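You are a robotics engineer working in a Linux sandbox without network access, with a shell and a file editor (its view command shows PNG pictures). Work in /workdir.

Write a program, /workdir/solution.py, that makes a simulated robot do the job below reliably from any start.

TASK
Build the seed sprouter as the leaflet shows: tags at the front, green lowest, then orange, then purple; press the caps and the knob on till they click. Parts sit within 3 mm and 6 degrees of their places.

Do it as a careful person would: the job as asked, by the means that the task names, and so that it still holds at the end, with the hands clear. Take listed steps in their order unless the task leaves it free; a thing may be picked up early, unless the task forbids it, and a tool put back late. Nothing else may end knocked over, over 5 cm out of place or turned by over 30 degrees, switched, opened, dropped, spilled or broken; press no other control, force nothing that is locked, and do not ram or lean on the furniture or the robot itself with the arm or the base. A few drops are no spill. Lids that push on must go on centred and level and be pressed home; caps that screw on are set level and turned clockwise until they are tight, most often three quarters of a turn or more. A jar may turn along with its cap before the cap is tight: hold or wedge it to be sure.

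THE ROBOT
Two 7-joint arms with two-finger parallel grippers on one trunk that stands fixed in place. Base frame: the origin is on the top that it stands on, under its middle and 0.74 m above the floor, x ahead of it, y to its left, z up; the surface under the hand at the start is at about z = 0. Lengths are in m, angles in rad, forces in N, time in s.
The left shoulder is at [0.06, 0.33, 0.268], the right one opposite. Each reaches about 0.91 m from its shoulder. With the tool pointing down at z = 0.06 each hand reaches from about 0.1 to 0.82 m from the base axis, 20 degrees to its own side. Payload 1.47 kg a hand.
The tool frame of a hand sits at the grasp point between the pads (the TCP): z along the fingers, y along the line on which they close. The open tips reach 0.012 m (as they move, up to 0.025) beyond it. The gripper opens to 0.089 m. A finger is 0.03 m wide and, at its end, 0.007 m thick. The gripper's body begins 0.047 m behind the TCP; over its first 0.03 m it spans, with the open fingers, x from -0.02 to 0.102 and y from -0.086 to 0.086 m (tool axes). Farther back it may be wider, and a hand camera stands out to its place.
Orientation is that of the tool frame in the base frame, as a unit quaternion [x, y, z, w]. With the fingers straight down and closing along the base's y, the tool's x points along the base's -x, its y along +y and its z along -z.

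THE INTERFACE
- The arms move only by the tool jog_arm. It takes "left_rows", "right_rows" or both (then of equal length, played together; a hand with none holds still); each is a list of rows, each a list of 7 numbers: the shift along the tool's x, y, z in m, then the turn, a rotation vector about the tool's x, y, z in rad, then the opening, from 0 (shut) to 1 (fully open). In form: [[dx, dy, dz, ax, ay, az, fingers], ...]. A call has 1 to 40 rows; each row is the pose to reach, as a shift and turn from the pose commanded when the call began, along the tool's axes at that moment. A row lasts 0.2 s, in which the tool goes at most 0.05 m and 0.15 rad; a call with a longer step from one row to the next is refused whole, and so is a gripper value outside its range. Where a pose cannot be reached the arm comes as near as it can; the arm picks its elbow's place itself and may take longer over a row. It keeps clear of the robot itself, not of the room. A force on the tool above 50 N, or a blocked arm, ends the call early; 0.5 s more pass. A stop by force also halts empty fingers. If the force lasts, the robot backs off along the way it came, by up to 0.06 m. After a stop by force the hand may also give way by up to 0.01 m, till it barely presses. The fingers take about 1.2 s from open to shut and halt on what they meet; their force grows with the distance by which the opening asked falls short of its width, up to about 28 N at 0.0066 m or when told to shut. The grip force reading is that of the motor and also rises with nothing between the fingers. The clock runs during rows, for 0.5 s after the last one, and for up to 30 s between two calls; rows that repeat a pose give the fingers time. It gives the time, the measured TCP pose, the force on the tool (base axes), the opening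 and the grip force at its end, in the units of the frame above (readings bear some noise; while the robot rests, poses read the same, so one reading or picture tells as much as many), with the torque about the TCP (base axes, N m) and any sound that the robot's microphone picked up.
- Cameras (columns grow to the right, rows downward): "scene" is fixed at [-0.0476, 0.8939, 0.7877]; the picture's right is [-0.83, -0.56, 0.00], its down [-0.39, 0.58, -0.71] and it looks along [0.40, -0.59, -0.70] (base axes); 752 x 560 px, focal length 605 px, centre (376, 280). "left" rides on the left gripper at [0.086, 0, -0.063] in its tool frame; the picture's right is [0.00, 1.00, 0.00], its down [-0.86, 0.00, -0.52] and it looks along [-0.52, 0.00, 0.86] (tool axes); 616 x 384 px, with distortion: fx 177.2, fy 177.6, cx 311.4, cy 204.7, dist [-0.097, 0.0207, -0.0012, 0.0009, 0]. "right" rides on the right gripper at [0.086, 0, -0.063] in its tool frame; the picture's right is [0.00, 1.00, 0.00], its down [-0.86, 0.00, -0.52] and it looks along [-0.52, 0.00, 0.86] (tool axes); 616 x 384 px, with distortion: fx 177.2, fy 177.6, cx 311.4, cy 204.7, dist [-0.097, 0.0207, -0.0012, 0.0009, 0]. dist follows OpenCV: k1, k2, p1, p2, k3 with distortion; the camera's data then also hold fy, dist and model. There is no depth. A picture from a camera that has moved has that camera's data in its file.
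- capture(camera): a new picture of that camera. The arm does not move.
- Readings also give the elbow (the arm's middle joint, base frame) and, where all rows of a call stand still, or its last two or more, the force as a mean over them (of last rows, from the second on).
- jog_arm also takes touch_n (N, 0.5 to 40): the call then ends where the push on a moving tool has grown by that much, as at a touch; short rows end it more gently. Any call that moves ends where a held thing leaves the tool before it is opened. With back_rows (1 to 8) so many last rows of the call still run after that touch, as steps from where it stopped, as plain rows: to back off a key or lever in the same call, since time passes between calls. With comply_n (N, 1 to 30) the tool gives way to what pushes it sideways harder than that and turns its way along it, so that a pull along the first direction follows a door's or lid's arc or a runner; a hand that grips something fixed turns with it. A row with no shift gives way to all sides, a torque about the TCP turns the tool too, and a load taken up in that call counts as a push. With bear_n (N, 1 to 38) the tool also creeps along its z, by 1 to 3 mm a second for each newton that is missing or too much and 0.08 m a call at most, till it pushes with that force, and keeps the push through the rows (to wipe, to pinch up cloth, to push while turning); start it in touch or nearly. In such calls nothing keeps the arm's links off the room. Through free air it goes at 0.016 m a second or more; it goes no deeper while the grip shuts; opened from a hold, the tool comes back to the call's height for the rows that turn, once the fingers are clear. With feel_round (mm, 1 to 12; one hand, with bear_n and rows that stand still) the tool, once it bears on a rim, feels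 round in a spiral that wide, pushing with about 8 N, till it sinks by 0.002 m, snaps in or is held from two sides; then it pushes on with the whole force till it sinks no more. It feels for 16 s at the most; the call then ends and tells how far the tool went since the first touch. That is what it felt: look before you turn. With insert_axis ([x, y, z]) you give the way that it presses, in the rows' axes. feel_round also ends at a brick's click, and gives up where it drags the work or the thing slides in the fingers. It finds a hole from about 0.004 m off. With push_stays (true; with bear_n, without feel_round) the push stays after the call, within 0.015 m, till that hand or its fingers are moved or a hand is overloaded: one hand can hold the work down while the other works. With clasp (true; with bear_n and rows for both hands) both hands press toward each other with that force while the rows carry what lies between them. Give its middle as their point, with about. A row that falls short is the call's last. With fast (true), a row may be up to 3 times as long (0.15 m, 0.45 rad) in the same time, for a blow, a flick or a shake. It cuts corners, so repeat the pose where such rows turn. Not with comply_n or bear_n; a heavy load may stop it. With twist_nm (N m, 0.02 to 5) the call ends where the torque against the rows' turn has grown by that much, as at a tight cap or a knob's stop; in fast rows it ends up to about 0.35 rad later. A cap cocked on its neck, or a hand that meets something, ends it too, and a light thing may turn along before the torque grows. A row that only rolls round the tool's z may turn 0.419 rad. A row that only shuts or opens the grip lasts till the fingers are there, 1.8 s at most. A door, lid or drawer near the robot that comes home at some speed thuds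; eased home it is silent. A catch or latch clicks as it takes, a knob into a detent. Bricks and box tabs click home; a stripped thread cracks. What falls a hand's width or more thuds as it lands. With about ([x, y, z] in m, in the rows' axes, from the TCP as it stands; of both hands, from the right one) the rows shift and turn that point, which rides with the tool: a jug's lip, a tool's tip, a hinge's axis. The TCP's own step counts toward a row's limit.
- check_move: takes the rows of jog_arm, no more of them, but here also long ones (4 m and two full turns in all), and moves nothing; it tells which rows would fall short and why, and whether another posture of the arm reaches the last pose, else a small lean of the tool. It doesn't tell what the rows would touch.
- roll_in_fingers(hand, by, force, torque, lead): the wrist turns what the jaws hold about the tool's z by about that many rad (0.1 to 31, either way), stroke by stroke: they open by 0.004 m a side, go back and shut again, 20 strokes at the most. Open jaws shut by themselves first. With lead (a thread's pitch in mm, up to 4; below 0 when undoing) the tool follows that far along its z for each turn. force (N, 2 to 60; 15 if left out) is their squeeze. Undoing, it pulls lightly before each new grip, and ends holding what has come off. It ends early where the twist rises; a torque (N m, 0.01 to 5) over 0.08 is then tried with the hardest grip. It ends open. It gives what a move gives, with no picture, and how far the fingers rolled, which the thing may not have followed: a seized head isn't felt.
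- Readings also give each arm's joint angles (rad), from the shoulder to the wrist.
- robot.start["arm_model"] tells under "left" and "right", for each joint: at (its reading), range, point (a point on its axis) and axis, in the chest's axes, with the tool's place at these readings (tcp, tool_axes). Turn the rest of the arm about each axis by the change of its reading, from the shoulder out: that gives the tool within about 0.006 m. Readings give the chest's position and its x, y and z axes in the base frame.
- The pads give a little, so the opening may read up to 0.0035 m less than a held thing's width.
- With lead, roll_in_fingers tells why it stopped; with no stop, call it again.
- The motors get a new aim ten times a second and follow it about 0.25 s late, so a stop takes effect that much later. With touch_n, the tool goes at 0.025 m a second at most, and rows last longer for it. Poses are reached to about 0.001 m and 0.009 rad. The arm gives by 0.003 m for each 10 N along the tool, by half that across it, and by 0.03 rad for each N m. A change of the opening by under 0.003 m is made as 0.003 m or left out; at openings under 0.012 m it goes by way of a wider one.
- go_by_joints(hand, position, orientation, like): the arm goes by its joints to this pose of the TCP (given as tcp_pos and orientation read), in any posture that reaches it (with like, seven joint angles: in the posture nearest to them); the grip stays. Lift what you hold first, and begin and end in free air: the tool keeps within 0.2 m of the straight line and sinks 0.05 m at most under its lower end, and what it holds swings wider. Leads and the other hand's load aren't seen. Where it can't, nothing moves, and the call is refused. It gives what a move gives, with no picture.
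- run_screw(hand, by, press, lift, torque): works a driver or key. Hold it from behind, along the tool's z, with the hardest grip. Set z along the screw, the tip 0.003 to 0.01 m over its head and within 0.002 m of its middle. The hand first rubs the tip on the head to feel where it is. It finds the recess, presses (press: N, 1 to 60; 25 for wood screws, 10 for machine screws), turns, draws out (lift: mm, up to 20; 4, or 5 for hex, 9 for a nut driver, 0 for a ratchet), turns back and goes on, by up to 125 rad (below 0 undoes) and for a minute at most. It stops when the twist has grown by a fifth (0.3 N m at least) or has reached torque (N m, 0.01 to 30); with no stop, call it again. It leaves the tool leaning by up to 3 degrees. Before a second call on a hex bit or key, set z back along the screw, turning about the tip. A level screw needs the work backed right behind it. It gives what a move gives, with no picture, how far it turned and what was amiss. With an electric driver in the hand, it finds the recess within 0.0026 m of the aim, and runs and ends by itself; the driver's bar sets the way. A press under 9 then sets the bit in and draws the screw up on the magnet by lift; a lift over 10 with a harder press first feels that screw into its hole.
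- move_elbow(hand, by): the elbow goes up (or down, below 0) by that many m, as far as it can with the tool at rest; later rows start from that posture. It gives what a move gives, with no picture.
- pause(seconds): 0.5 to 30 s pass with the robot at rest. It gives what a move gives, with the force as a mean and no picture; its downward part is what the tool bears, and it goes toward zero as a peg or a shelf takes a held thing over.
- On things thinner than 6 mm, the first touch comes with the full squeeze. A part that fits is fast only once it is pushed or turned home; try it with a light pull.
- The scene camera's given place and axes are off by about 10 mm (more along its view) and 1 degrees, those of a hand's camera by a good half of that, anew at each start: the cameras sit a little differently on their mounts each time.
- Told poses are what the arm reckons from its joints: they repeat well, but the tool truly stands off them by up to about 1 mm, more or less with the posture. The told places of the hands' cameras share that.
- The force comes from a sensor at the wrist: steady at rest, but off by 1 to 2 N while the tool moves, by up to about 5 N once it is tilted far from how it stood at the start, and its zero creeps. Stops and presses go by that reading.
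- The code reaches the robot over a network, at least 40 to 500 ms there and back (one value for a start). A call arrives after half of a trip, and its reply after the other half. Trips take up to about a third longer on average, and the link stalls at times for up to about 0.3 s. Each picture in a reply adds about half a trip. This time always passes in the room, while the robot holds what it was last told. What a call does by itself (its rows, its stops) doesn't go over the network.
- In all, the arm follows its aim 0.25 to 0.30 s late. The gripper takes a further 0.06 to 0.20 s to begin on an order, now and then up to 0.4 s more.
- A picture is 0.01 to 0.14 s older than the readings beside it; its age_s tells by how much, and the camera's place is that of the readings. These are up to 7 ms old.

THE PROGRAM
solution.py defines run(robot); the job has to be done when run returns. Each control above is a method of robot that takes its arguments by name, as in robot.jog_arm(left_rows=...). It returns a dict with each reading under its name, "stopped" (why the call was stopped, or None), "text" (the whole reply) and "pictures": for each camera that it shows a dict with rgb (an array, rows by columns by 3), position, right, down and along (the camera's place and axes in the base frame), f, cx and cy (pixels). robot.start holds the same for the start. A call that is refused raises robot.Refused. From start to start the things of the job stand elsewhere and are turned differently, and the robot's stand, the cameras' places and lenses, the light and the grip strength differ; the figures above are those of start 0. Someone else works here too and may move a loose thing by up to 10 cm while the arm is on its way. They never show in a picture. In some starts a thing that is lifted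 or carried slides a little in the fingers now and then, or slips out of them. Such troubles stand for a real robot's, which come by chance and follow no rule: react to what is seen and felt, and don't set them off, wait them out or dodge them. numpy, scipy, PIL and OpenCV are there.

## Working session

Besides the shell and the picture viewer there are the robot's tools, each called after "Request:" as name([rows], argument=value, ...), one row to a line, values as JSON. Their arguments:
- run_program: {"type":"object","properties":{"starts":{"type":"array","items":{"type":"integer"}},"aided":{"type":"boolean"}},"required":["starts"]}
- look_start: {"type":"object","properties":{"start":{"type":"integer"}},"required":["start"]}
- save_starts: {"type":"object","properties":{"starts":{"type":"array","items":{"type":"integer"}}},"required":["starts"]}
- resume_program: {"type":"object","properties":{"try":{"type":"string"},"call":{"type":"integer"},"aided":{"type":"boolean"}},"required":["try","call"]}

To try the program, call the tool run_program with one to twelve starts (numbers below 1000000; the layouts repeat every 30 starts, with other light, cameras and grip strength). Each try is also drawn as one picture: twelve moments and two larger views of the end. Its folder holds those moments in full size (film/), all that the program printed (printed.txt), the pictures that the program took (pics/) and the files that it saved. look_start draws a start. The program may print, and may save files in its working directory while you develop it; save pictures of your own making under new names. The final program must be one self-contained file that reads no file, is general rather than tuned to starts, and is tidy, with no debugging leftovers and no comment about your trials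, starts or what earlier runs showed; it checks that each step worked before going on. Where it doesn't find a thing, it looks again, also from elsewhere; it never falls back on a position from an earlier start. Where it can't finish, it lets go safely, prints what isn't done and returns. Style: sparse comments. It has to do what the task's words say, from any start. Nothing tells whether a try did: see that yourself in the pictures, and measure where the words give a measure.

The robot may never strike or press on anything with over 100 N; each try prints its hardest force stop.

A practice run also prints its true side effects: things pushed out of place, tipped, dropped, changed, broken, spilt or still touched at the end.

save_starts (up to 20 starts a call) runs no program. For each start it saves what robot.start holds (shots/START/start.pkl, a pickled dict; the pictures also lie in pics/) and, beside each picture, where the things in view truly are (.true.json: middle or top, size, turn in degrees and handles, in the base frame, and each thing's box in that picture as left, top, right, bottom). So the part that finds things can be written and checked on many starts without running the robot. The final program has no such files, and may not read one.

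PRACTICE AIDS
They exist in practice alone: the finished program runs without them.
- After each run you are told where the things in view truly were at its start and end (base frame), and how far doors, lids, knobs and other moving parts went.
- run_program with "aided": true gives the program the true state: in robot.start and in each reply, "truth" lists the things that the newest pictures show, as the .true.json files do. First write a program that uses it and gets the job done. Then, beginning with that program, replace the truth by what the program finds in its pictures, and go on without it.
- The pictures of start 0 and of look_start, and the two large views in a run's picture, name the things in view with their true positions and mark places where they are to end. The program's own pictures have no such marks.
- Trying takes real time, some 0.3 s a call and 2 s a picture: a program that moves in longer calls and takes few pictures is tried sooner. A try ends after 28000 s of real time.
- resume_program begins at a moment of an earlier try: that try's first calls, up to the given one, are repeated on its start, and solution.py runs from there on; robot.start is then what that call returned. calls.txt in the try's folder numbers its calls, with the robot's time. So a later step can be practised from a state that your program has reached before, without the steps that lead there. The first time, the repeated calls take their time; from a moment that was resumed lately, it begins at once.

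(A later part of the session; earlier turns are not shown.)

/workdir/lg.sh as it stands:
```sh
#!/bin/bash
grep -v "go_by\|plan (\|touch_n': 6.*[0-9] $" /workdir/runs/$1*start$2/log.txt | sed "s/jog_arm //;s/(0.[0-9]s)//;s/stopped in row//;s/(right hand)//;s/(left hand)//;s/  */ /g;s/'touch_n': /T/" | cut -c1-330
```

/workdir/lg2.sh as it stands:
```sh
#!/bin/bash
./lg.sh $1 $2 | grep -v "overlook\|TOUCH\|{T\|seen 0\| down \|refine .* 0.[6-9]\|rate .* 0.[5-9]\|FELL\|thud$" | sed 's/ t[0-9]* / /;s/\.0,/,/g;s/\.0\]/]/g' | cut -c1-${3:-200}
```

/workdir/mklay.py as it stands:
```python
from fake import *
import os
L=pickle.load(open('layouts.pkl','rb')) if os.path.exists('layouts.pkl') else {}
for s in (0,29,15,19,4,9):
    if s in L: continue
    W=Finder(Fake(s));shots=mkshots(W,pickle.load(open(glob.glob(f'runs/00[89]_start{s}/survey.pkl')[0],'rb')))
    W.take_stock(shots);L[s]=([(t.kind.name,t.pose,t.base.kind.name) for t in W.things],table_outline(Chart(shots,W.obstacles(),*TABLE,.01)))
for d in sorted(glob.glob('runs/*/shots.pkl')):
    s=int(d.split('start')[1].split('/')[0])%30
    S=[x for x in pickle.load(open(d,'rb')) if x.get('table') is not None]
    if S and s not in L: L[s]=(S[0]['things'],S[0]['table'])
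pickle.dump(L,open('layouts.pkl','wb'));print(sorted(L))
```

```bash
cd /workdir && python3 sm.py 022; cat runs/022*/printed.txt
```

```text
022_start0 label0.944 cap*R cap*R cap*R cap*R cap*R cap*R traL:10(2.5)[#175 TAP -1.1] sieL[#197 TAP 0.5] capL:3[#231 TAP 0.897]<29N> greL divR traL sieL[#314 TAP -0.202] capL:3<22N> oraL:2 divR(5.3)[#384 TAP -1.2] traL:2 sieL[#423 TAP -0.3] capR<22N> purL divR:2 lidL knoL:2(1.7)<22N> t1282
022_start15 label0.965 cap*L cap*L cap*L cap*L cap*L cap*L traR:3{#148 0.34 -1 0 4} sieR[#177 TAP -0.3] capR:13<14N> greR:2 divR traR sieR[#296 TAP -0.4] capR<22N> oraR divR traR:3{#370 0.38 5 6 -5} sieR[#398 TAP 0.3] capR:4<14N> purR divR lidR knoR:4<12N> t1093
022_start17 label0.775 kno*L cap*R cap*L cap*L cap*R traR(2.3)[#146 TAP -0.801] sieR[#166 TAP -0.4] capR[#171 cap is not where it was] capL^x[found z10 t1 e2 t0][moved #186 94 1.54] capL:2<21N> greR divR traR{#262 0.42 0 -1 20} sieR[#288 TAP -1.199] capR:2<28N> oraR:2[#339 TAP -0.301] divR traR sieR[#392 TAP -0.6] capR:5<17N> purR:2 divR:2 lidR knoR:2<27N> t1122
022_start18 ^ ^ ^ ^ label0.426 cap*L cap*L cap*L cap*L cap*L cap*L traR:2{#172 0.83 1 4 -24}{#174 0.78 0 4 -23}[#183 TAP 0.101] sieR[#203 TAP -0.6] capR:4<22N> greR divR:2 traR sieR[#305 TAP -0.6] capL:3<27N> oraR divR traL sieR{#404 0.75 0 5 -22}{#406 0.78 1 5 -22}[#413 TAP -0.298] capL:4<23N> purR<thud>[#456 purple tag left the fingers]^x[found z2 t90 e1 t90] pur*R purL divR:2 lidL:2{#533 0.99 0 3 -7}[#542 TAP -0.803] knoL<14N> t1313
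022_start19 label0.807 cap*L[#49 cap is not where it was] cap*R^^^x^x^x^^x^^^^^^[#121 STOPPED the cap is nowhere to be seen] t381
022_start20 label0.863 cap*R cap*R cap*R cap*R cap*R cap*R traL{#160 0.44 -1 -0 4} sieR(-1.6)[#185 TAP -1.401] capR:6<19N> greR divR:3 traL sieR[#292 TAP -1.3] capR:3<24N> oraR divR:4 traL sieL[#399 TAP -0.999] capR:3[#435 TAP 0.7]<24N> purR divR lidL knoR[#502 right arm did not arrive (None)] knoL^x[found z12 t0][#521 left arm did not arrive (None)]^x[found z12 t0] knoR[#537 right arm did not arrive (None)] knoL^x[found z12 t0]^x[found z12 t0][#570 left arm did not arrive (None)] knoR[#571 left arm did not arrive (None)]^x[found z12 t0] knoL:3(1.5)<20N> t1531
022_start29 label0.99 cap*R cap*R^x[found z7 t90 e168 t0] cap*L cap*L traR sieL[#159 TAP -0.5] capR:3<16N> greL:6 divR traL sieL[#272 TAP -0.2] capR<20N> oraR:2 divL traL sieR:16(10.2){#363 0.25 -0 4 -40}[#396 sieve does not go in] sieL:16(13.9)[#449 sieve does not go in] sieL:16(14.2)[#499 sieve does not go in] sieL:16(14.1)[#549 sieve does not go in] sieR:16(13.4)[#600 sieve does not go in] sieR:16(14.0)[#650 sieve does not go in] sieL:16(14.3)[#701 sieve does not go in] sieR:16(14.2)[#753 sieve does not go in] sieR:16(13.6)[#803 sieve does not go in] sieL:16(14.2)[#855 sieve does not go in] sieL:16(13.8)[#905 sieve does not go in] sieR:16(14.2)[#957 sieve does not go in] sieR:16(13.3)[#1008 sieve does not go in] sieL:16(14.8)[#1060 sieve does not go in] sieR:16(13.7)[#1111 sieve does not go in] sieL:16(14.8)[#1162 sieve does not go in] sieR:16(14.2)[#1214 sieve does not go in] sieL:16(14.7)[#1266 sieve does not go in] sieR:16(14.4)[#1317 sieve does not go in] sieL:16(14.7)[#1369 sieve does not go in] sieL:16(14.6)[#1419 sieve does not go in] sieR:16(13.9)[#1471 sieve does not go in] sieR:16(13.6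)[#1522 sieve does not go in] sieR:16(14.2)[#1572 sieve does not go in] sieL:16(13.6)[#1624 sieve does not go in] sieL:16(13.5)[#1675 sieve does not go in] sieL:16(14.5)[#1725 sieve does not go in] sieR:16(13.7)[#1777 sieve does not go in] sieR:16(14.6)[#1827 sieve does not go in] sieL:16(14.2)[#1881 sieve does not go in][#1887 STOPPED the sieve could not be brought to its seat] t4251
022_start4 label0.986 kno*R cap*L[#67 TROUBLE no clear way for the left arm] cap*L cap*L cap*R cap*R label0.106 label0.177 label0.05 label0.034 label0.0 label0.0 label0.131 label0.0 label0.0 label0.121 label0.061 label0.0 label0.0 traL^^^ sieL[#193 TAP -1.099] capR:3<13N> greR:2 divR:2 traR sieR[#294 TAP -1.3] capL^x[found z7 t90 e1 t88][moved #314 8 1.57] cap*L cap*R capL<27N> oraR divR traL:2 sieR[#453 TAP -0.699] capR:2<18N> purR:2 divR lidL knoR[#542 fingers met something above the knob] knoL[#551 fingers met something above the knob] knoR[#560 fingers met something above the knob] knoL[#569 fingers met something above the knob] knoR[#578 fingers met something above the knob] knoR[#586 fingers met something above the knob] knoL:2<20N> t1375
022_start9 label0.768 cap*L[#50 left arm did not arrive (None)] cap*L[#52 TROUBLE no clear way for the left arm] cap*R[#54 TROUBLE no clear way for the left arm] cap*L[#59 TROUBLE no clear way for the left arm] cap*L[#63 cap is not where it was] cap*R cap*R cap*R cap*R cap*R cap*R traL:10 sieL[#208 TAP -1.0] capL:6[#248 TAP -0.3]<33N> greL divL:2 traL sieL[#332 TAP -1.0] capR<21N> oraL divR traL sieL[#438 TAP -0.9] capR<14N> purL divR:6 lidL(2.1) knoR:16(12.1)[#579 knob does not go in] knoL^x[found z12 t90][moved #600 25 1.57] kno*L[#603 REFUSED jog_arm row 1 steps farther than a row can; nothing moved][#605 STOPPED row 1 steps farther than a row can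; nothing moved] t1457
The sprouter is built.
The sprouter is built.
The sprouter is built.
The sprouter is built.
Stopped: the cap is nowhere to be seen. Not done: tray, sieve, cap, green tag, divider, tray, sieve, cap, orange tag, divider, tray, sieve, cap, purple tag, divider, lid, knob.
The sprouter is built.
Stopped: the sieve could not be brought to its seat. Not done: sieve, cap, purple tag, divider, lid, knob.
The sprouter is built.
Stopped: row 1 steps farther than a row can; nothing moved. Not done: knob.
```

```bash
cd /workdir; python3 mklay.py >/dev/null; ./lg2.sh 022 19 | sed -n 4,30p | cut -c1-150; echo; ./lg.sh 022 29 | grep -n "tray" | tail -6; grep -h "out of reach" runs/022*/log.txt | sed 's/out of reach, approached as far as the arm can//;s/  */ /g' | cut -c1-260
```

```text
#44 mouth 0.092 False 0.156
#44 plan cap left 1.296 False [0.6 0.29 0.01]
#47 seen 1.325 0.046
#49 refine cap 0.0 [0. 0. 0.]
#49 TROUBLE the cap is not where it was
#49 plan cap right 1.818 False [0.45 0.24 0.01]
#52 rate cap 0.0 [421.06 -48.45 7.3 ] 
#54 looks (0.05, [634, 192, 7]) (0.04, [499, 195, 12]) (0.02, [670, 186, 7])
#57 looks
#60 looks (0.09, [494, 103, 12]) (0, [311, 106, 22]) (0, [362, 46, 22])
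#68 looks (0.06, [468, 95, 17]) (0, [465, 90, 22])
#68 EXAMINE 4 0.0
#70 looks (0.09, [347, 326, 12]) (0.04, [278, 197, 7]) (0.03, [458, 413, 16])
#80 looks (0.07, [364, 315, 7]) (0.06, [369, 310, 12])
#80 EXAMINE 4 0.0
#84 looks (0.1, [362, 303, 12]) (0, [443, 510, 16]) (0, [467, 522, 16])
#94 looks (0.05, [352, 325, 12]) (0, [357, 320, 7])
#94 EXAMINE 4 0.0
#97 looks (0, [524, 426, 12]) (0, [551, 438, 12]) (0, [308, 330, 16])
#100 looks (0.07, [560, 230, 12]) (0.02, [284, 161, 7]) (0.02, [281, 197, 7])
#108 looks (0.02, [516, 210, 12]) (0, [526, 202, 11])
#108 EXAMINE 4 0.0
#110 looks
#114 looks
#117 looks (0, [504, 37, 12]) (0, [504, 40, 7])
#119 looks (0.06, [624, 146, 12]) (0.05, [477, 134, 12]) (0, [510, 206, 12])
#121 looks (0, [861, 414, 12]) (0, [867, 390, 12]) (0, [891, 372, 12])

111:#239 t554 rate tray 0.801 [645.01 120.33 21. ] 
113:#241 t556 refine tray 0.979 [ 0.28 -0.35 -0.03]
169:#334 t750 plan tray left 1.796 True [ 0.5 -0.06 0.11]
170:#337 t760 rate tray 0.568 [817.75 153.44 21. ] 
171:#337 t760 face tray 0.406 
173:#339 t765 refine tray 0.942 [-0.22 0.89 2.23]
#50 t147 jog_arm left {} pos [108.4 221.5 139.8] F [-0.1, -0.5, 0.0] w 0.026 left hand : row 18 (row 18: the arm would meet the robot's body; short by 0.006 m and 0.105 rad)
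#603 t1438 jog_arm left {} pos [194.3 9.4 56.9] F [-0.7, -0.3, 0.1] w 0.089 left hand : row 1 (row 1: the arm can't take that pose from this posture; short by 0.007 m and 0.087 rad)
```

View /workdir/runs/022_start19/film.png

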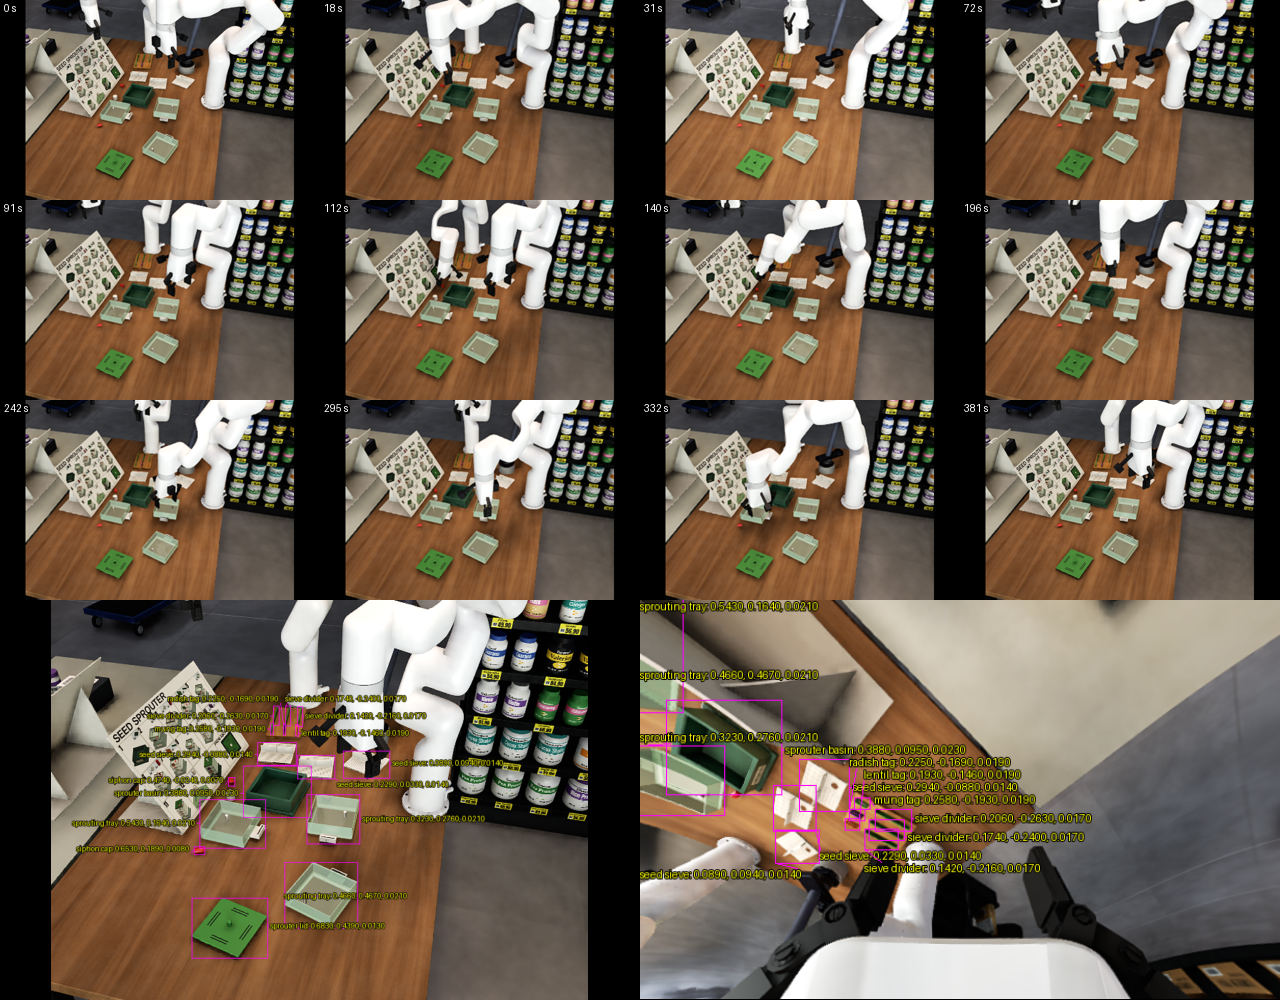

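```bash
cd /workdir && wc -l src/*.py && cat src/00*.py src/10*.py src/20*.py
```

```text
   75 src/00_geom.py
  154 src/10_models.py
  258 src/20_vision.py
  208 src/30_arm.py
  110 src/40_motion.py
  331 src/50_finding.py
  169 src/60_planning.py
  317 src/70_task.py
 1622 total
"""Builds the three-storey seed sprouter. Poses are 4 x 4 matrices in the base frame."""
from collections import namedtuple
from contextlib import suppress
from itertools import product

import cv2
import numpy as np
from scipy.spatial.transform import Rotation

MM = 0.001
PI = np.pi
DEG = PI / 180
EX, EY, EZ = np.eye(3)
inv = np.linalg.inv
norm = np.linalg.norm


def wrap(angle, period=2 * PI):
    return (angle + period / 2) % period - period / 2


def shift(x=0.0, y=0.0, z=0.0):
    T = np.eye(4)
    T[:3, 3] = x, y, z
    return T


def turn(vector):
    T = np.eye(4)
    T[:3, :3] = cv2.Rodrigues(np.asarray(vector, float))[0]
    return T


def twist(v):
    return shift(*v[:3]) @ turn(v[3:6])


def untwist(T):
    return np.r_[T[:3, 3], Rotation.from_matrix(T[:3, :3]).as_rotvec()]


def flat(x, y, z, yaw):
    return shift(x, y, z) @ turn(EZ * yaw)


def yaw_of(T):
    return np.arctan2(T[1, 0], T[0, 0])


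def apply(T, points):
    return np.asarray(points) @ T[:3, :3].T + T[:3, 3]


def raised(T, height):
    return shift(z=height) @ T


def gap(A, B):
    v = untwist(inv(A) @ B)
    return norm(v[:3]), norm(v[3:])


def box(x0, x1, y0, y1, z0, z1):
    """Corners of a box whose bounds are given in mm."""
    return np.array([[x, y, z] for x in (x0, x1) for y in (y0, y1) for z in (z0, z1)]) * MM


def slab(half, z0, z1):
    return box(-half, half, -half, half, z0, z1)


def cylinder(radius, z0, z1, x=0.0, y=0.0):
    a = np.arange(32) * PI / 16
    return np.vstack([np.c_[x + radius * np.cos(a), y + radius * np.sin(a), np.full(32, z)]
                      for z in (z0, z1)]) * MM


# Colour changes met when crossing an edge from outside to inside.
PALE = np.array([-0.3, 0.3, 1.0])
MINT = np.array([-1.0, 0.8, 0.4])
GREEN = np.array([-1.0, 1.0, 0.0])
RED = np.array([0.5, -1.0, 0.0])
PURPLE = np.array([0.0, -1.0, 1.0])
ORANGE = np.array([0.8, 0.0, -1.2])
DARK = np.full(3, -1 / 3)


def dots(xs, ys, zs):
    return np.array([[x, y, z] for x in xs for y in ys for z in zs]) * MM


def quartered(points):
    return [apply(turn(EZ * k * PI / 2), points) for k in range(4)]


def squares(halves, z):
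    return np.vstack([side for h in halves
                      for side in quartered(dots(np.linspace(-h, h, h // 3 + 2)[1:], [h], [z]))])


def circles(radii, z, x=0.0, y=0.0):
    return np.vstack([cylinder(r, z, z, x, y)[:32:2] for r in radii])


class Kind:
    """Shape of a part; the origin is under its middle and its front faces -y.

    solids are boxes that fill it. bodies are convex pieces seen by their silhouette and marks
    flat figures on upward faces. paint tells which colour is seen where. front is the feature
    that shows which way it faces: its colour, points on it, points beside it and its normal.
    blank is where a plate lacks its colour. folds is the symmetry about z.
    """

    def __init__(self, name, solids, bodies=(), paint=(), marks=(), front=None, blank=None,
                 folds=1):
        self.name, self.bodies, self.marks = name, list(bodies), list(marks)
        self.paint, self.front, self.blank, self.folds = list(paint), front, blank, folds
        self.middles = np.array([s.mean(0) for s in solids])
        self.halves = np.array([np.ptp(s, axis=0) / 2 for s in solids])
        self.corners = np.vstack(solids)
        self.height = self.corners[:, 2].max()
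        self.radius = norm(self.corners[:, :2], axis=1).max()
        self.points = np.vstack([
            dots(*[np.linspace(a, b, int((b - a) / 20) + 2) for a, b in zip(s[0] / MM, s[-1] / MM)])
            for s in solids])


def walls(inner, outer, z0, z1):
    return [wall for a, b in ((inner, outer), (-outer, -inner))
            for wall in (box(a, b, -outer, outer, z0, z1), box(-outer, outer, a, b, z0, z1))]


def plate_kind(name, half, height, colour, contrast, blank):
    plate = box(-half, half, -1.5, 1.5, 0, height)
    paint = [(colour, dots(range(2 - half, half - 1, 3), [0], [height - 3]))]
    return Kind(name, [plate], [(plate, contrast)], paint, blank=blank, folds=2)


def round_kind(name, radius, height, colour, contrast):
    body = np.vstack([cylinder(radius, 1, height - 1), cylinder(radius - 1, 0, height)])
    paint = [(colour, cylinder(radius * 0.6, 3, height - 3)[::4])]
    return Kind(name, [slab(radius, 0, height)], [(body, contrast)], paint, folds=24)


BASIN = Kind("basin", [slab(72, 0, 10), *walls(55, 64, 10, 46)],
             [(slab(64, 10, 46), GREEN), (slab(71.7, 1, 9.5), GREEN)],
             [("teal", squares([48, 55, 62], 28)), ("wood", squares([75, 81, 87], 28))],
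             front=("pale", dots(range(-30, 31, 6), [-64], [20, 32]),
                    dots([-50, -43, 43, 50], [-64], [20, 32]), 0.5 * EZ - EY))
HOLDER = box(-20.5, 20.5, -83, -73.2, 8, 21)
TRAY = Kind("tray",
            [slab(53, 0, 4), *walls(55, 58, 6, 42), HOLDER,
             box(-20.5, 20.5, -75, -56, 8, 11), box(22, 30, 22, 30, 6, 21)],
            [(np.vstack([slab(58, 6, 42), slab(53, 0, 0)]), MINT), (HOLDER, PALE)],
            [("pale", squares([30, 46, 51, 56], 8)), ("pale", squares([46, 51, 56], 40)),
             ("wood", squares([63, 68, 73], 24))],
            marks=[(box(-17.4, 17.4, -79.8, -76.2, 21, 21), DARK)],
            front=("pale", dots(range(-18, 19, 6), [-81.4, -74.7], [21]),
                   dots([-34, -28, 28, 34], [-81.4, -74.7], [21]), EZ))
SIEVE = Kind("sieve", [slab(51, 0, 6), box(-1.5, 1.5, -49, 49, 6, 28)], [(slab(51, 4.5, 6), PALE)],
             [("white", squares([15, 35, 42, 48], 6)), ("wood", squares([55, 60, 65], 6))],
             marks=[(cylinder(8.5, 6, 6, 26, 26), DARK)],
             front=("wood", circles([2, 4], 4, 26, 26), circles([13], 6, 26, 26), EZ))
LID = Kind("lid", [slab(58, 0, 10), slab(5, 10, 25)], [(slab(58, 6, 10), GREEN)],
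           [("green", squares([15, 30, 48, 54], 9)), ("wood", squares([62, 67, 72], 9))],
           marks=[(bar, DARK) for y in (37, 43)
                  for bar in quartered(box(-20, 20, y - 1, y + 1, 10.2, 10.2))], folds=4)
DIVIDER = plate_kind("divider", 49, 22, "green", GREEN, dots([-1, 0, 1], [0], range(2, 9)))
TAGS = [plate_kind(colour + " tag", 17, 26, colour, contrast,
                   dots(range(-12, 13), [0], range(16, 22)))
        for colour, contrast in (("green", GREEN), ("orange", ORANGE), ("purple", PURPLE))]
CAP = round_kind("cap", 7.3, 24, "red", RED)
KNOB = round_kind("knob", 12, 24, "white", PALE)
ROUND = CAP, KNOB
PLATES = DIVIDER, *TAGS
LARGE = TRAY, SIEVE, LID
SLOTS = (40, -40, 0)
RACK = Kind("rack", [box(-113, 63.5, -55, 55, 0, 13)],
            paint=[("wood", dots(range(-110, 61, 10), [-60, -20, 20, 60], [19]))])
SPROUTER = Kind("sprouter", [box(-60, 60, -83, 60, 0, 165)])
LEAN = turn(-EX * 30 * DEG)
LEAFLET = Kind("leaflet", [box(-212, 212, 15 * k, 175, 26 * k, 26 * k + 28) for k in range(10)],
               [(apply(LEAN, box(-210, 210, 0, 0, 3, 297)), PALE)],
               [("white", apply(LEAN, dots(range(-204, 205, 8), [0], [10, 60]))),
                ("wood", dots(range(-204, 205, 8), [-8, -16], [0])),
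                ("wood", dots([-222, -232, 222, 232], range(0, 50, 8), [0]))])


class Thing:
    """A part in the room; base is the thing that carries it, or itself."""

    def __init__(self, kind, pose, fallen=False):
        self.kind, self.pose, self.base = kind, pose, self
        self.fallen, self.astray, self.checked = fallen, False, False
        self.failed, self.guesses = [], []

    @property
    def middle(self):
        return apply(self.pose, EZ * self.kind.height / 2)


class Boxes:
    """The solids of some things, for distance and line-of-sight queries."""

    def __init__(self, things):
        frames = [inv(t.pose @ shift(*m)) for t in things for m in t.kind.middles]
        self.frames = np.array(frames).reshape(-1, 4, 4)
        self.halves = np.array([h for t in things for h in t.kind.halves]).reshape(-1, 1, 3)

    def local(self, points):
        return points @ self.frames[:, :3, :3].transpose(0, 2, 1) + self.frames[:, None, :3, 3]

    def distance(self, points):
        d = abs(self.local(points)) - self.halves
        return (norm(np.maximum(d, 0), axis=2) + np.minimum(d.max(2), 0)).min(0, initial=1.0)

    def floor(self, points):
        """Height of the highest broad solid under or over each point."""
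        over = (abs(self.local(points)) < self.halves + 2 * MM)[..., :2].all(2)
        tops = inv(self.frames)[:, 2, 3:] + self.halves[..., 2]
        return (tops * over * (self.halves[..., :2].min(2) > 0.03)).max(0, initial=0.0)

    def hide(self, eye, points, grow):
        start = self.local(eye[None])
        way = self.local(points) - start + 1e-12
        halves = np.maximum(self.halves + grow, 1e-5)
        a, b = (-halves - start) / way, (halves - start) / way
        enter, leave = np.minimum(a, b).max(2), np.maximum(a, b).min(2)
        return ((enter < leave) & (leave > 0) & (enter < 1)).any(0)


ON_TABLE = np.array([0.02, 0.02, 1e-6, 1e-6, 1e-6, 0.2])
EDGE_ON = np.array([2e-5, 0.02, 1e-6, 1e-6, 1e-6, 0.2])
ANY_WAY = np.array([0.02, 0.02, 0.02, 0.2, 0.2, 0.2])
UNSEEN = 0.35
MOUNT_ERROR = np.array([0.006, 0.006, 0.008, 0.012, 0.012, 0.012])


def ramp(x, zero, one):
    return np.clip((x - zero) / (one - zero), 0, 1)


def colour_maps(image):
    red, green, blue = np.log(image + 8).transpose(2, 0, 1)
    g, b, tint = green - red, blue - red, green - blue
    wood = ramp(g, -0.12, -0.22) * ramp(g, -0.75, -0.6) * ramp(tint, 0.1, 0.22)
    light = image.max(2) / np.median(np.append(image[..., 0][wood > 0.9], 170))
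    plain = ramp(g, -0.22, -0.12) * ramp(g, 0.2, 0.1) * ramp(b, -0.55, -0.38)
    orange = ramp(tint, 0.4, 0.6) * ramp(image @ ORANGE / np.exp(0.35 * red), 11, 14.5)
    maps = {"wood": wood,
            "pale": ramp(g, -0.25, -0.15) * ramp(g, 0.25, 0.15) * ramp(light, 0.35, 0.65),
            "white": plain * ramp(light, 0.85, 1.1),
            "green": ramp(g, -0.15, 0.02) * ramp(tint, 0.3, 0.45),
            "teal": ramp(g, -0.02, 0.08) * ramp(tint, 0.6, 0.45) * ramp(light, 1.05, 0.85),
            "red": ramp(g, -0.7, -0.9) * ramp(b, -0.75, -1.0),
            "purple": ramp(g, -0.3, -0.45) * ramp(tint, 0.1, -0.15),
            "orange": cv2.morphologyEx(orange, cv2.MORPH_CLOSE, np.ones((7, 7)))}
    return {name: np.float32(values) for name, values in maps.items()}


def sample(image, uv, method=cv2.INTER_LINEAR):
    return cv2.remap(image, np.float32(uv), None, method)


def lever(frame, points, gradient):
    """How a measure with this gradient changes when the points move by a twist in frame."""
    g = gradient @ frame[:3, :3]
    return np.c_[g, np.cross(apply(inv(frame), points), g)]


class Shot:
    """A hand camera's picture; free marks the pixels that the robot does not cover."""

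    def __init__(self, picture, arm, links):
        self.arm = arm
        self.told = np.eye(4)
        self.told[:3] = np.transpose([picture[k] for k in ("right", "down", "along", "position")])
        self.lens = np.array([[picture["f"], 0, picture["cx"] - 0.5],
                              [0, picture["fy"], picture["cy"] - 0.5], [0, 0, 1]])
        self.dist = np.array(picture["dist"])
        self.image = cv2.GaussianBlur(np.float32(picture["rgb"]), (0, 0), 0.6)
        self.colours = colour_maps(self.image)
        self.free = self.uncovered(arm.hand(arm.pose)[:-2], links)

    def uncovered(self, hand, links):
        rows, columns = self.image.shape[:2]
        uv = np.dstack(np.meshgrid(np.arange(0.5, columns, 2), np.arange(0.5, rows, 2)))
        rays = cv2.undistortPoints(uv.reshape(-1, 1, 2), self.lens, self.dist)[:, 0]
        rays = np.c_[rays, np.ones(len(rays))]
        rays /= norm(rays, axis=1, keepdims=True)

        def covered(balls, grow):
            centres = apply(inv(self.pose), balls[:, :3])
            limit = np.sqrt(np.maximum((centres ** 2).sum(1) - (balls[:, 3] + grow) ** 2, 0))
            hit = (rays @ centres.T > limit).any(1).reshape(uv.shape[:2])
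            return cv2.resize(np.uint8(hit), (columns, rows), interpolation=cv2.INTER_NEAREST)

        fingers = cv2.dilate(covered(hand, 0.012) & (self.image.max(2) < 40), np.ones((5, 5)))
        free = np.float32((fingers | covered(hand, 0.002) | covered(links, -0.005)) == 0)
        free[:3] = free[-45:] = free[:, :3] = free[:, -3:] = 0
        return free

    @property
    def pose(self):
        return self.told @ twist(self.arm.mount)

    @property
    def eye(self):
        return self.pose[:3, 3]

    def project(self, points):
        q = apply(inv(self.pose), points)
        x, y = (np.clip(q[..., k] / np.maximum(q[..., 2], 1e-6), -5, 5) for k in (0, 1))
        k1, k2, p1, p2, k3 = self.dist
        r = x * x + y * y
        scale = 1 + r * (k1 + r * (k2 + r * k3)) + 2 * (p1 * y + p2 * x)
        bent = np.stack([x * scale + p2 * r, y * scale + p1 * r], -1)
        return bent @ self.lens[:2, :2] + self.lens[:2, 2]

    def outline(self, corners):
        """Points along the silhouette of a convex body, and its direction at each."""
        q = apply(inv(self.pose), corners)
        if q[:, 2].min() < 0.01:
            return np.zeros((2, 0, 3))
        a = corners[cv2.convexHull(np.float32(q[:, :2] / q[:, 2:]), returnPoints=False)[:, 0]]
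        b = np.roll(a, -1, axis=0)
        lengths = np.minimum(norm(self.project(b) - self.project(a), axis=1), 160) + 1e-9
        along = np.arange(1.5, lengths.sum(), 3)
        side = np.searchsorted(lengths.cumsum(), along)
        rest = (lengths.cumsum()[side] - along) / lengths[side]
        return b[side] - (b - a)[side] * rest[:, None], (b - a)[side]

    def edges(self, thing, own, others, radius):
        """The thing's edge points in view: gradient and offset (px) to the picture's edges."""
        eye = self.eye
        close = radius <= 3 and norm(thing.middle - eye) < 0.25
        pieces = []
        for figures, depth in ((thing.kind.bodies, 2), (thing.kind.marks * int(close), 1)):
            for corners, contrast in figures:
                points, ways = self.outline(apply(thing.pose, corners))
                keep = ~own.hide(eye, eye + (points - eye) * depth, -0.6 * MM)
                pieces.append(np.c_[points, ways, np.tile(contrast, (len(points), 1))][keep])
        pieces = np.vstack(pieces + [np.zeros((0, 9))])
        if len(pieces):
            free = sample(self.free, self.project(pieces[None, :, :3]))[0] > 0.99
            pieces = pieces[free & ~others.hide(eye, pieces[:, :3], MM)]
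        if not len(pieces):
            return None
        points, ways, contrast = np.hsplit(pieces, 3)
        uv = self.project(points)
        outward = (self.project(points + 1e-3 * ways) - uv)[:, ::-1] * [1, -1]
        outward /= norm(outward, axis=1, keepdims=True) + 1e-12
        steps = np.arange(-radius - 1, radius + 1.01, 0.25)
        profile = sample(self.image, uv[:, None] + steps[:, None] * outward[:, None], cv2.INTER_CUBIC)
        rise = np.einsum("nsc,nc->ns", profile[:, :-4] - profile[:, 4:], contrast)
        before, at, after, steps = rise[:, :-2], rise[:, 1:-1], rise[:, 2:], steps[3:-3]
        merit = at * np.exp(-0.5 * (steps / radius) ** 2) * (at >= np.maximum(before, after)) * (at > 6)
        best = np.arange(len(points)), merit.argmax(1)
        bend = np.minimum(before - 2 * at + after, -1e-6)[best]
        offset = steps[best[1]] + 0.125 * (before - after)[best] / bend
        gradient = np.transpose([((self.project(points + 1e-5 * e) - uv) * outward).sum(1) / 1e-5
                                 for e in np.eye(3)])
        return points, gradient, np.where(merit[best] > 0, offset, 1e3)


def move_group(group, T):
    for thing in group:
        thing.pose = T @ thing.pose


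def adjust(groups, shots, scene, radii, freedom=ON_TABLE, frame=None, arms=()):
    """Fit rigid groups of things, and the camera mounts of arms, to the edges in the shots.

    Returns the share of each group's visible outline that lies on an edge.
    """
    sigma = np.concatenate([freedom] * len(groups) + [MOUNT_ERROR] * len(arms))
    total = np.concatenate([np.zeros(6 * len(groups))] + [arm.mount for arm in arms])
    for radius in radii:
        frames = [shift(*g[0].middle) if frame is None else frame for g in groups]
        rows = [np.zeros((0, len(sigma) + 2))]
        for k, thing in [(k, thing) for k, group in enumerate(groups) for thing in group]:
            others = Boxes([t for t in {*scene, *groups[k]} if t is not thing])
            own = Boxes([t for t in groups[k] if len(t.kind.bodies + t.kind.marks) > 1])
            for shot in shots:
                found = shot.edges(thing, own, others, radius)
                if found:
                    points, gradient, offset = found
                    block = np.zeros((len(points), len(sigma) // 6, 6))
                    block[:, k] = lever(frames[k], points, gradient)
                    if shot.arm in arms:
                        block[:, len(groups) + arms.index(shot.arm)] = -lever(shot.pose, points, gradient)
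                    rows.append(np.c_[block.reshape(len(points), -1), offset, np.full(len(points), k)])
        rows = np.vstack(rows)
        J, offset, owner = rows[:, :-2], rows[:, -2], rows[:, -1]
        step = np.zeros(len(sigma))
        for scale in radius * np.array([0.8, 0.5, 0.35, 0.25, 0.25]):
            weight = (offset < 100) / (1 + ((J @ step - offset) / scale) ** 2)
            step = np.linalg.solve(J.T * weight @ J + np.diag(sigma ** -2.0),
                                   J.T @ (weight * offset) - total / sigma ** 2)
        total += step
        for group, F, v in zip(groups, frames, step.reshape(-1, 6)):
            move_group(group, F @ twist(v) @ inv(F))
        for arm, v in zip(arms, step.reshape(-1, 6)[len(groups):]):
            arm.mount = arm.mount + v
    agrees = abs(J @ step - offset) < 1.0
    return [agrees[owner == k].sum() / ((owner == k).sum() + 2) for k in range(len(groups))]


def blend(shots, weights, colour, points):
    maps = [1 - s.colours[colour[4:]] if colour.startswith("not ") else s.colours[colour]
            for s in shots]
    values = [sample(m, shot.project(points)) for m, shot in zip(maps, shots)]
    return (np.einsum("s...,s...", weights, values) + 1e-3 * UNSEEN) / (np.sum(weights, 0) + 1e-3)


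def steepness(shot, points, facing=EZ):
    way = shot.eye - points
    cosine = np.maximum(way @ facing / norm(way, axis=-1), 0)
    return sample(shot.free, shot.project(points)) * cosine ** 6


def coverage(shots, boxes, colour, points, facing=EZ):
    """How much of these points is seen in that colour."""
    weights = [steepness(s, points[None], facing) * ~boxes.hide(s.eye, points, -0.6 * MM)
               for s in shots]
    return blend(shots, weights, colour, points[None]).mean()


def paint_of(group):
    """Colours and where they are to be seen; small parts stand out against what they lie on."""
    first = group[0]
    # From afar, the orange tag cannot be told from the rack's wood.
    group = [t for t in group if t.kind is not TAGS[1]] if first.kind is RACK else [first]
    paint = [(colour, apply(t.pose, points)) for t in group for colour, points in t.kind.paint]
    if len(paint) == 1 and first.kind is not RACK:
        colour, points = paint[0]
        around = first.middle + dots(range(-60, 61, 3), range(-60, 61, 3), [0])
        around = around[abs(Boxes(group).distance(around) - 5 * MM) < 3 * MM]
        paint += [(colour, 2 * first.middle - points),
                  ("not " + colour if first.fallen else "wood", around)]
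    return [(colour, np.vstack([p for c, p in paint if c == colour])) for colour in dict(paint)]


class Chart:
    """Shots laid over the table and the supports on it and blended, steep views counting most."""

    def __init__(self, shots, boxes, middle, reach, cell, supports=()):
        self.shots, self.cell, self.layers = shots, cell, {}
        xs, ys = (np.arange(m - r, m + r, cell) for m, r in zip(middle, reach))
        self.grid = np.stack(np.meshgrid(xs, ys, [0.0], indexing="ij"), -1)[:, :, 0]
        self.grid[..., 2] = Boxes(supports).floor(self.grid.reshape(-1, 3)).reshape(len(xs), -1)
        coarse = self.grid[2::4, 2::4] + 0.01 * EZ
        self.open = [cv2.resize(np.float32(~boxes.hide(s.eye, coarse.reshape(-1, 3), 0))
                                .reshape(coarse.shape[:2]), (len(ys), len(xs))) for s in shots]

    def layer(self, colour, z):
        if (colour, z) not in self.layers:
            points = self.grid + z * EZ
            weights = [steepness(s, points) * seen for s, seen in zip(self.shots, self.open)]
            self.layers[colour, z] = np.float32(blend(self.shots, weights, colour, points))
        return self.layers[colour, z]

    def match(self, colour, points):
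        n = int(abs(points[:, :2]).max() / self.cell) + 1
        cells, levels = np.int32(np.round(points[:, :2] / self.cell)) + n, points[:, 2].round(2)
        score = 0
        for level in np.unique(levels):
            kernel = np.zeros((2 * n + 1, 2 * n + 1), np.float32)
            np.add.at(kernel, tuple(cells[levels == level].T), 1 / len(points))
            layer = self.layer(colour, points[levels == level, 2].mean().round(3))
            score = score + cv2.filter2D(layer, -1, kernel, borderType=cv2.BORDER_CONSTANT)
        return score

    def peaks(self, group, count):
        """The level moves that bring a group onto the places which look most like it."""
        home, paint = shift(*-group[0].middle[:2]), paint_of(group)
        step, span = {CAP: (30, 180), KNOB: (45, 180), RACK: (4, 360), LEAFLET: (4, 360),
                      **dict.fromkeys(PLATES, (6, 180))}.get(group[0].kind, (6, 90))
        turns = [turn(EZ * yaw * DEG) @ home for yaw in range(0, span, step)]
        scores = np.array([np.prod([self.match(c, apply(T, p)) for c, p in paint], 0) for T in turns])
        best, found = scores.max(0), []
        for _ in range(count):
            i, j = np.unravel_index(best.argmax(), best.shape)
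            if best[i, j] > 0.05:
                found.append(shift(*self.grid[i, j]) @ turns[scores[:, i, j].argmax()])
            best[norm(self.grid - self.grid[i, j], axis=2) < max(group[0].kind.radius, 0.018)] = 0
        return found
```

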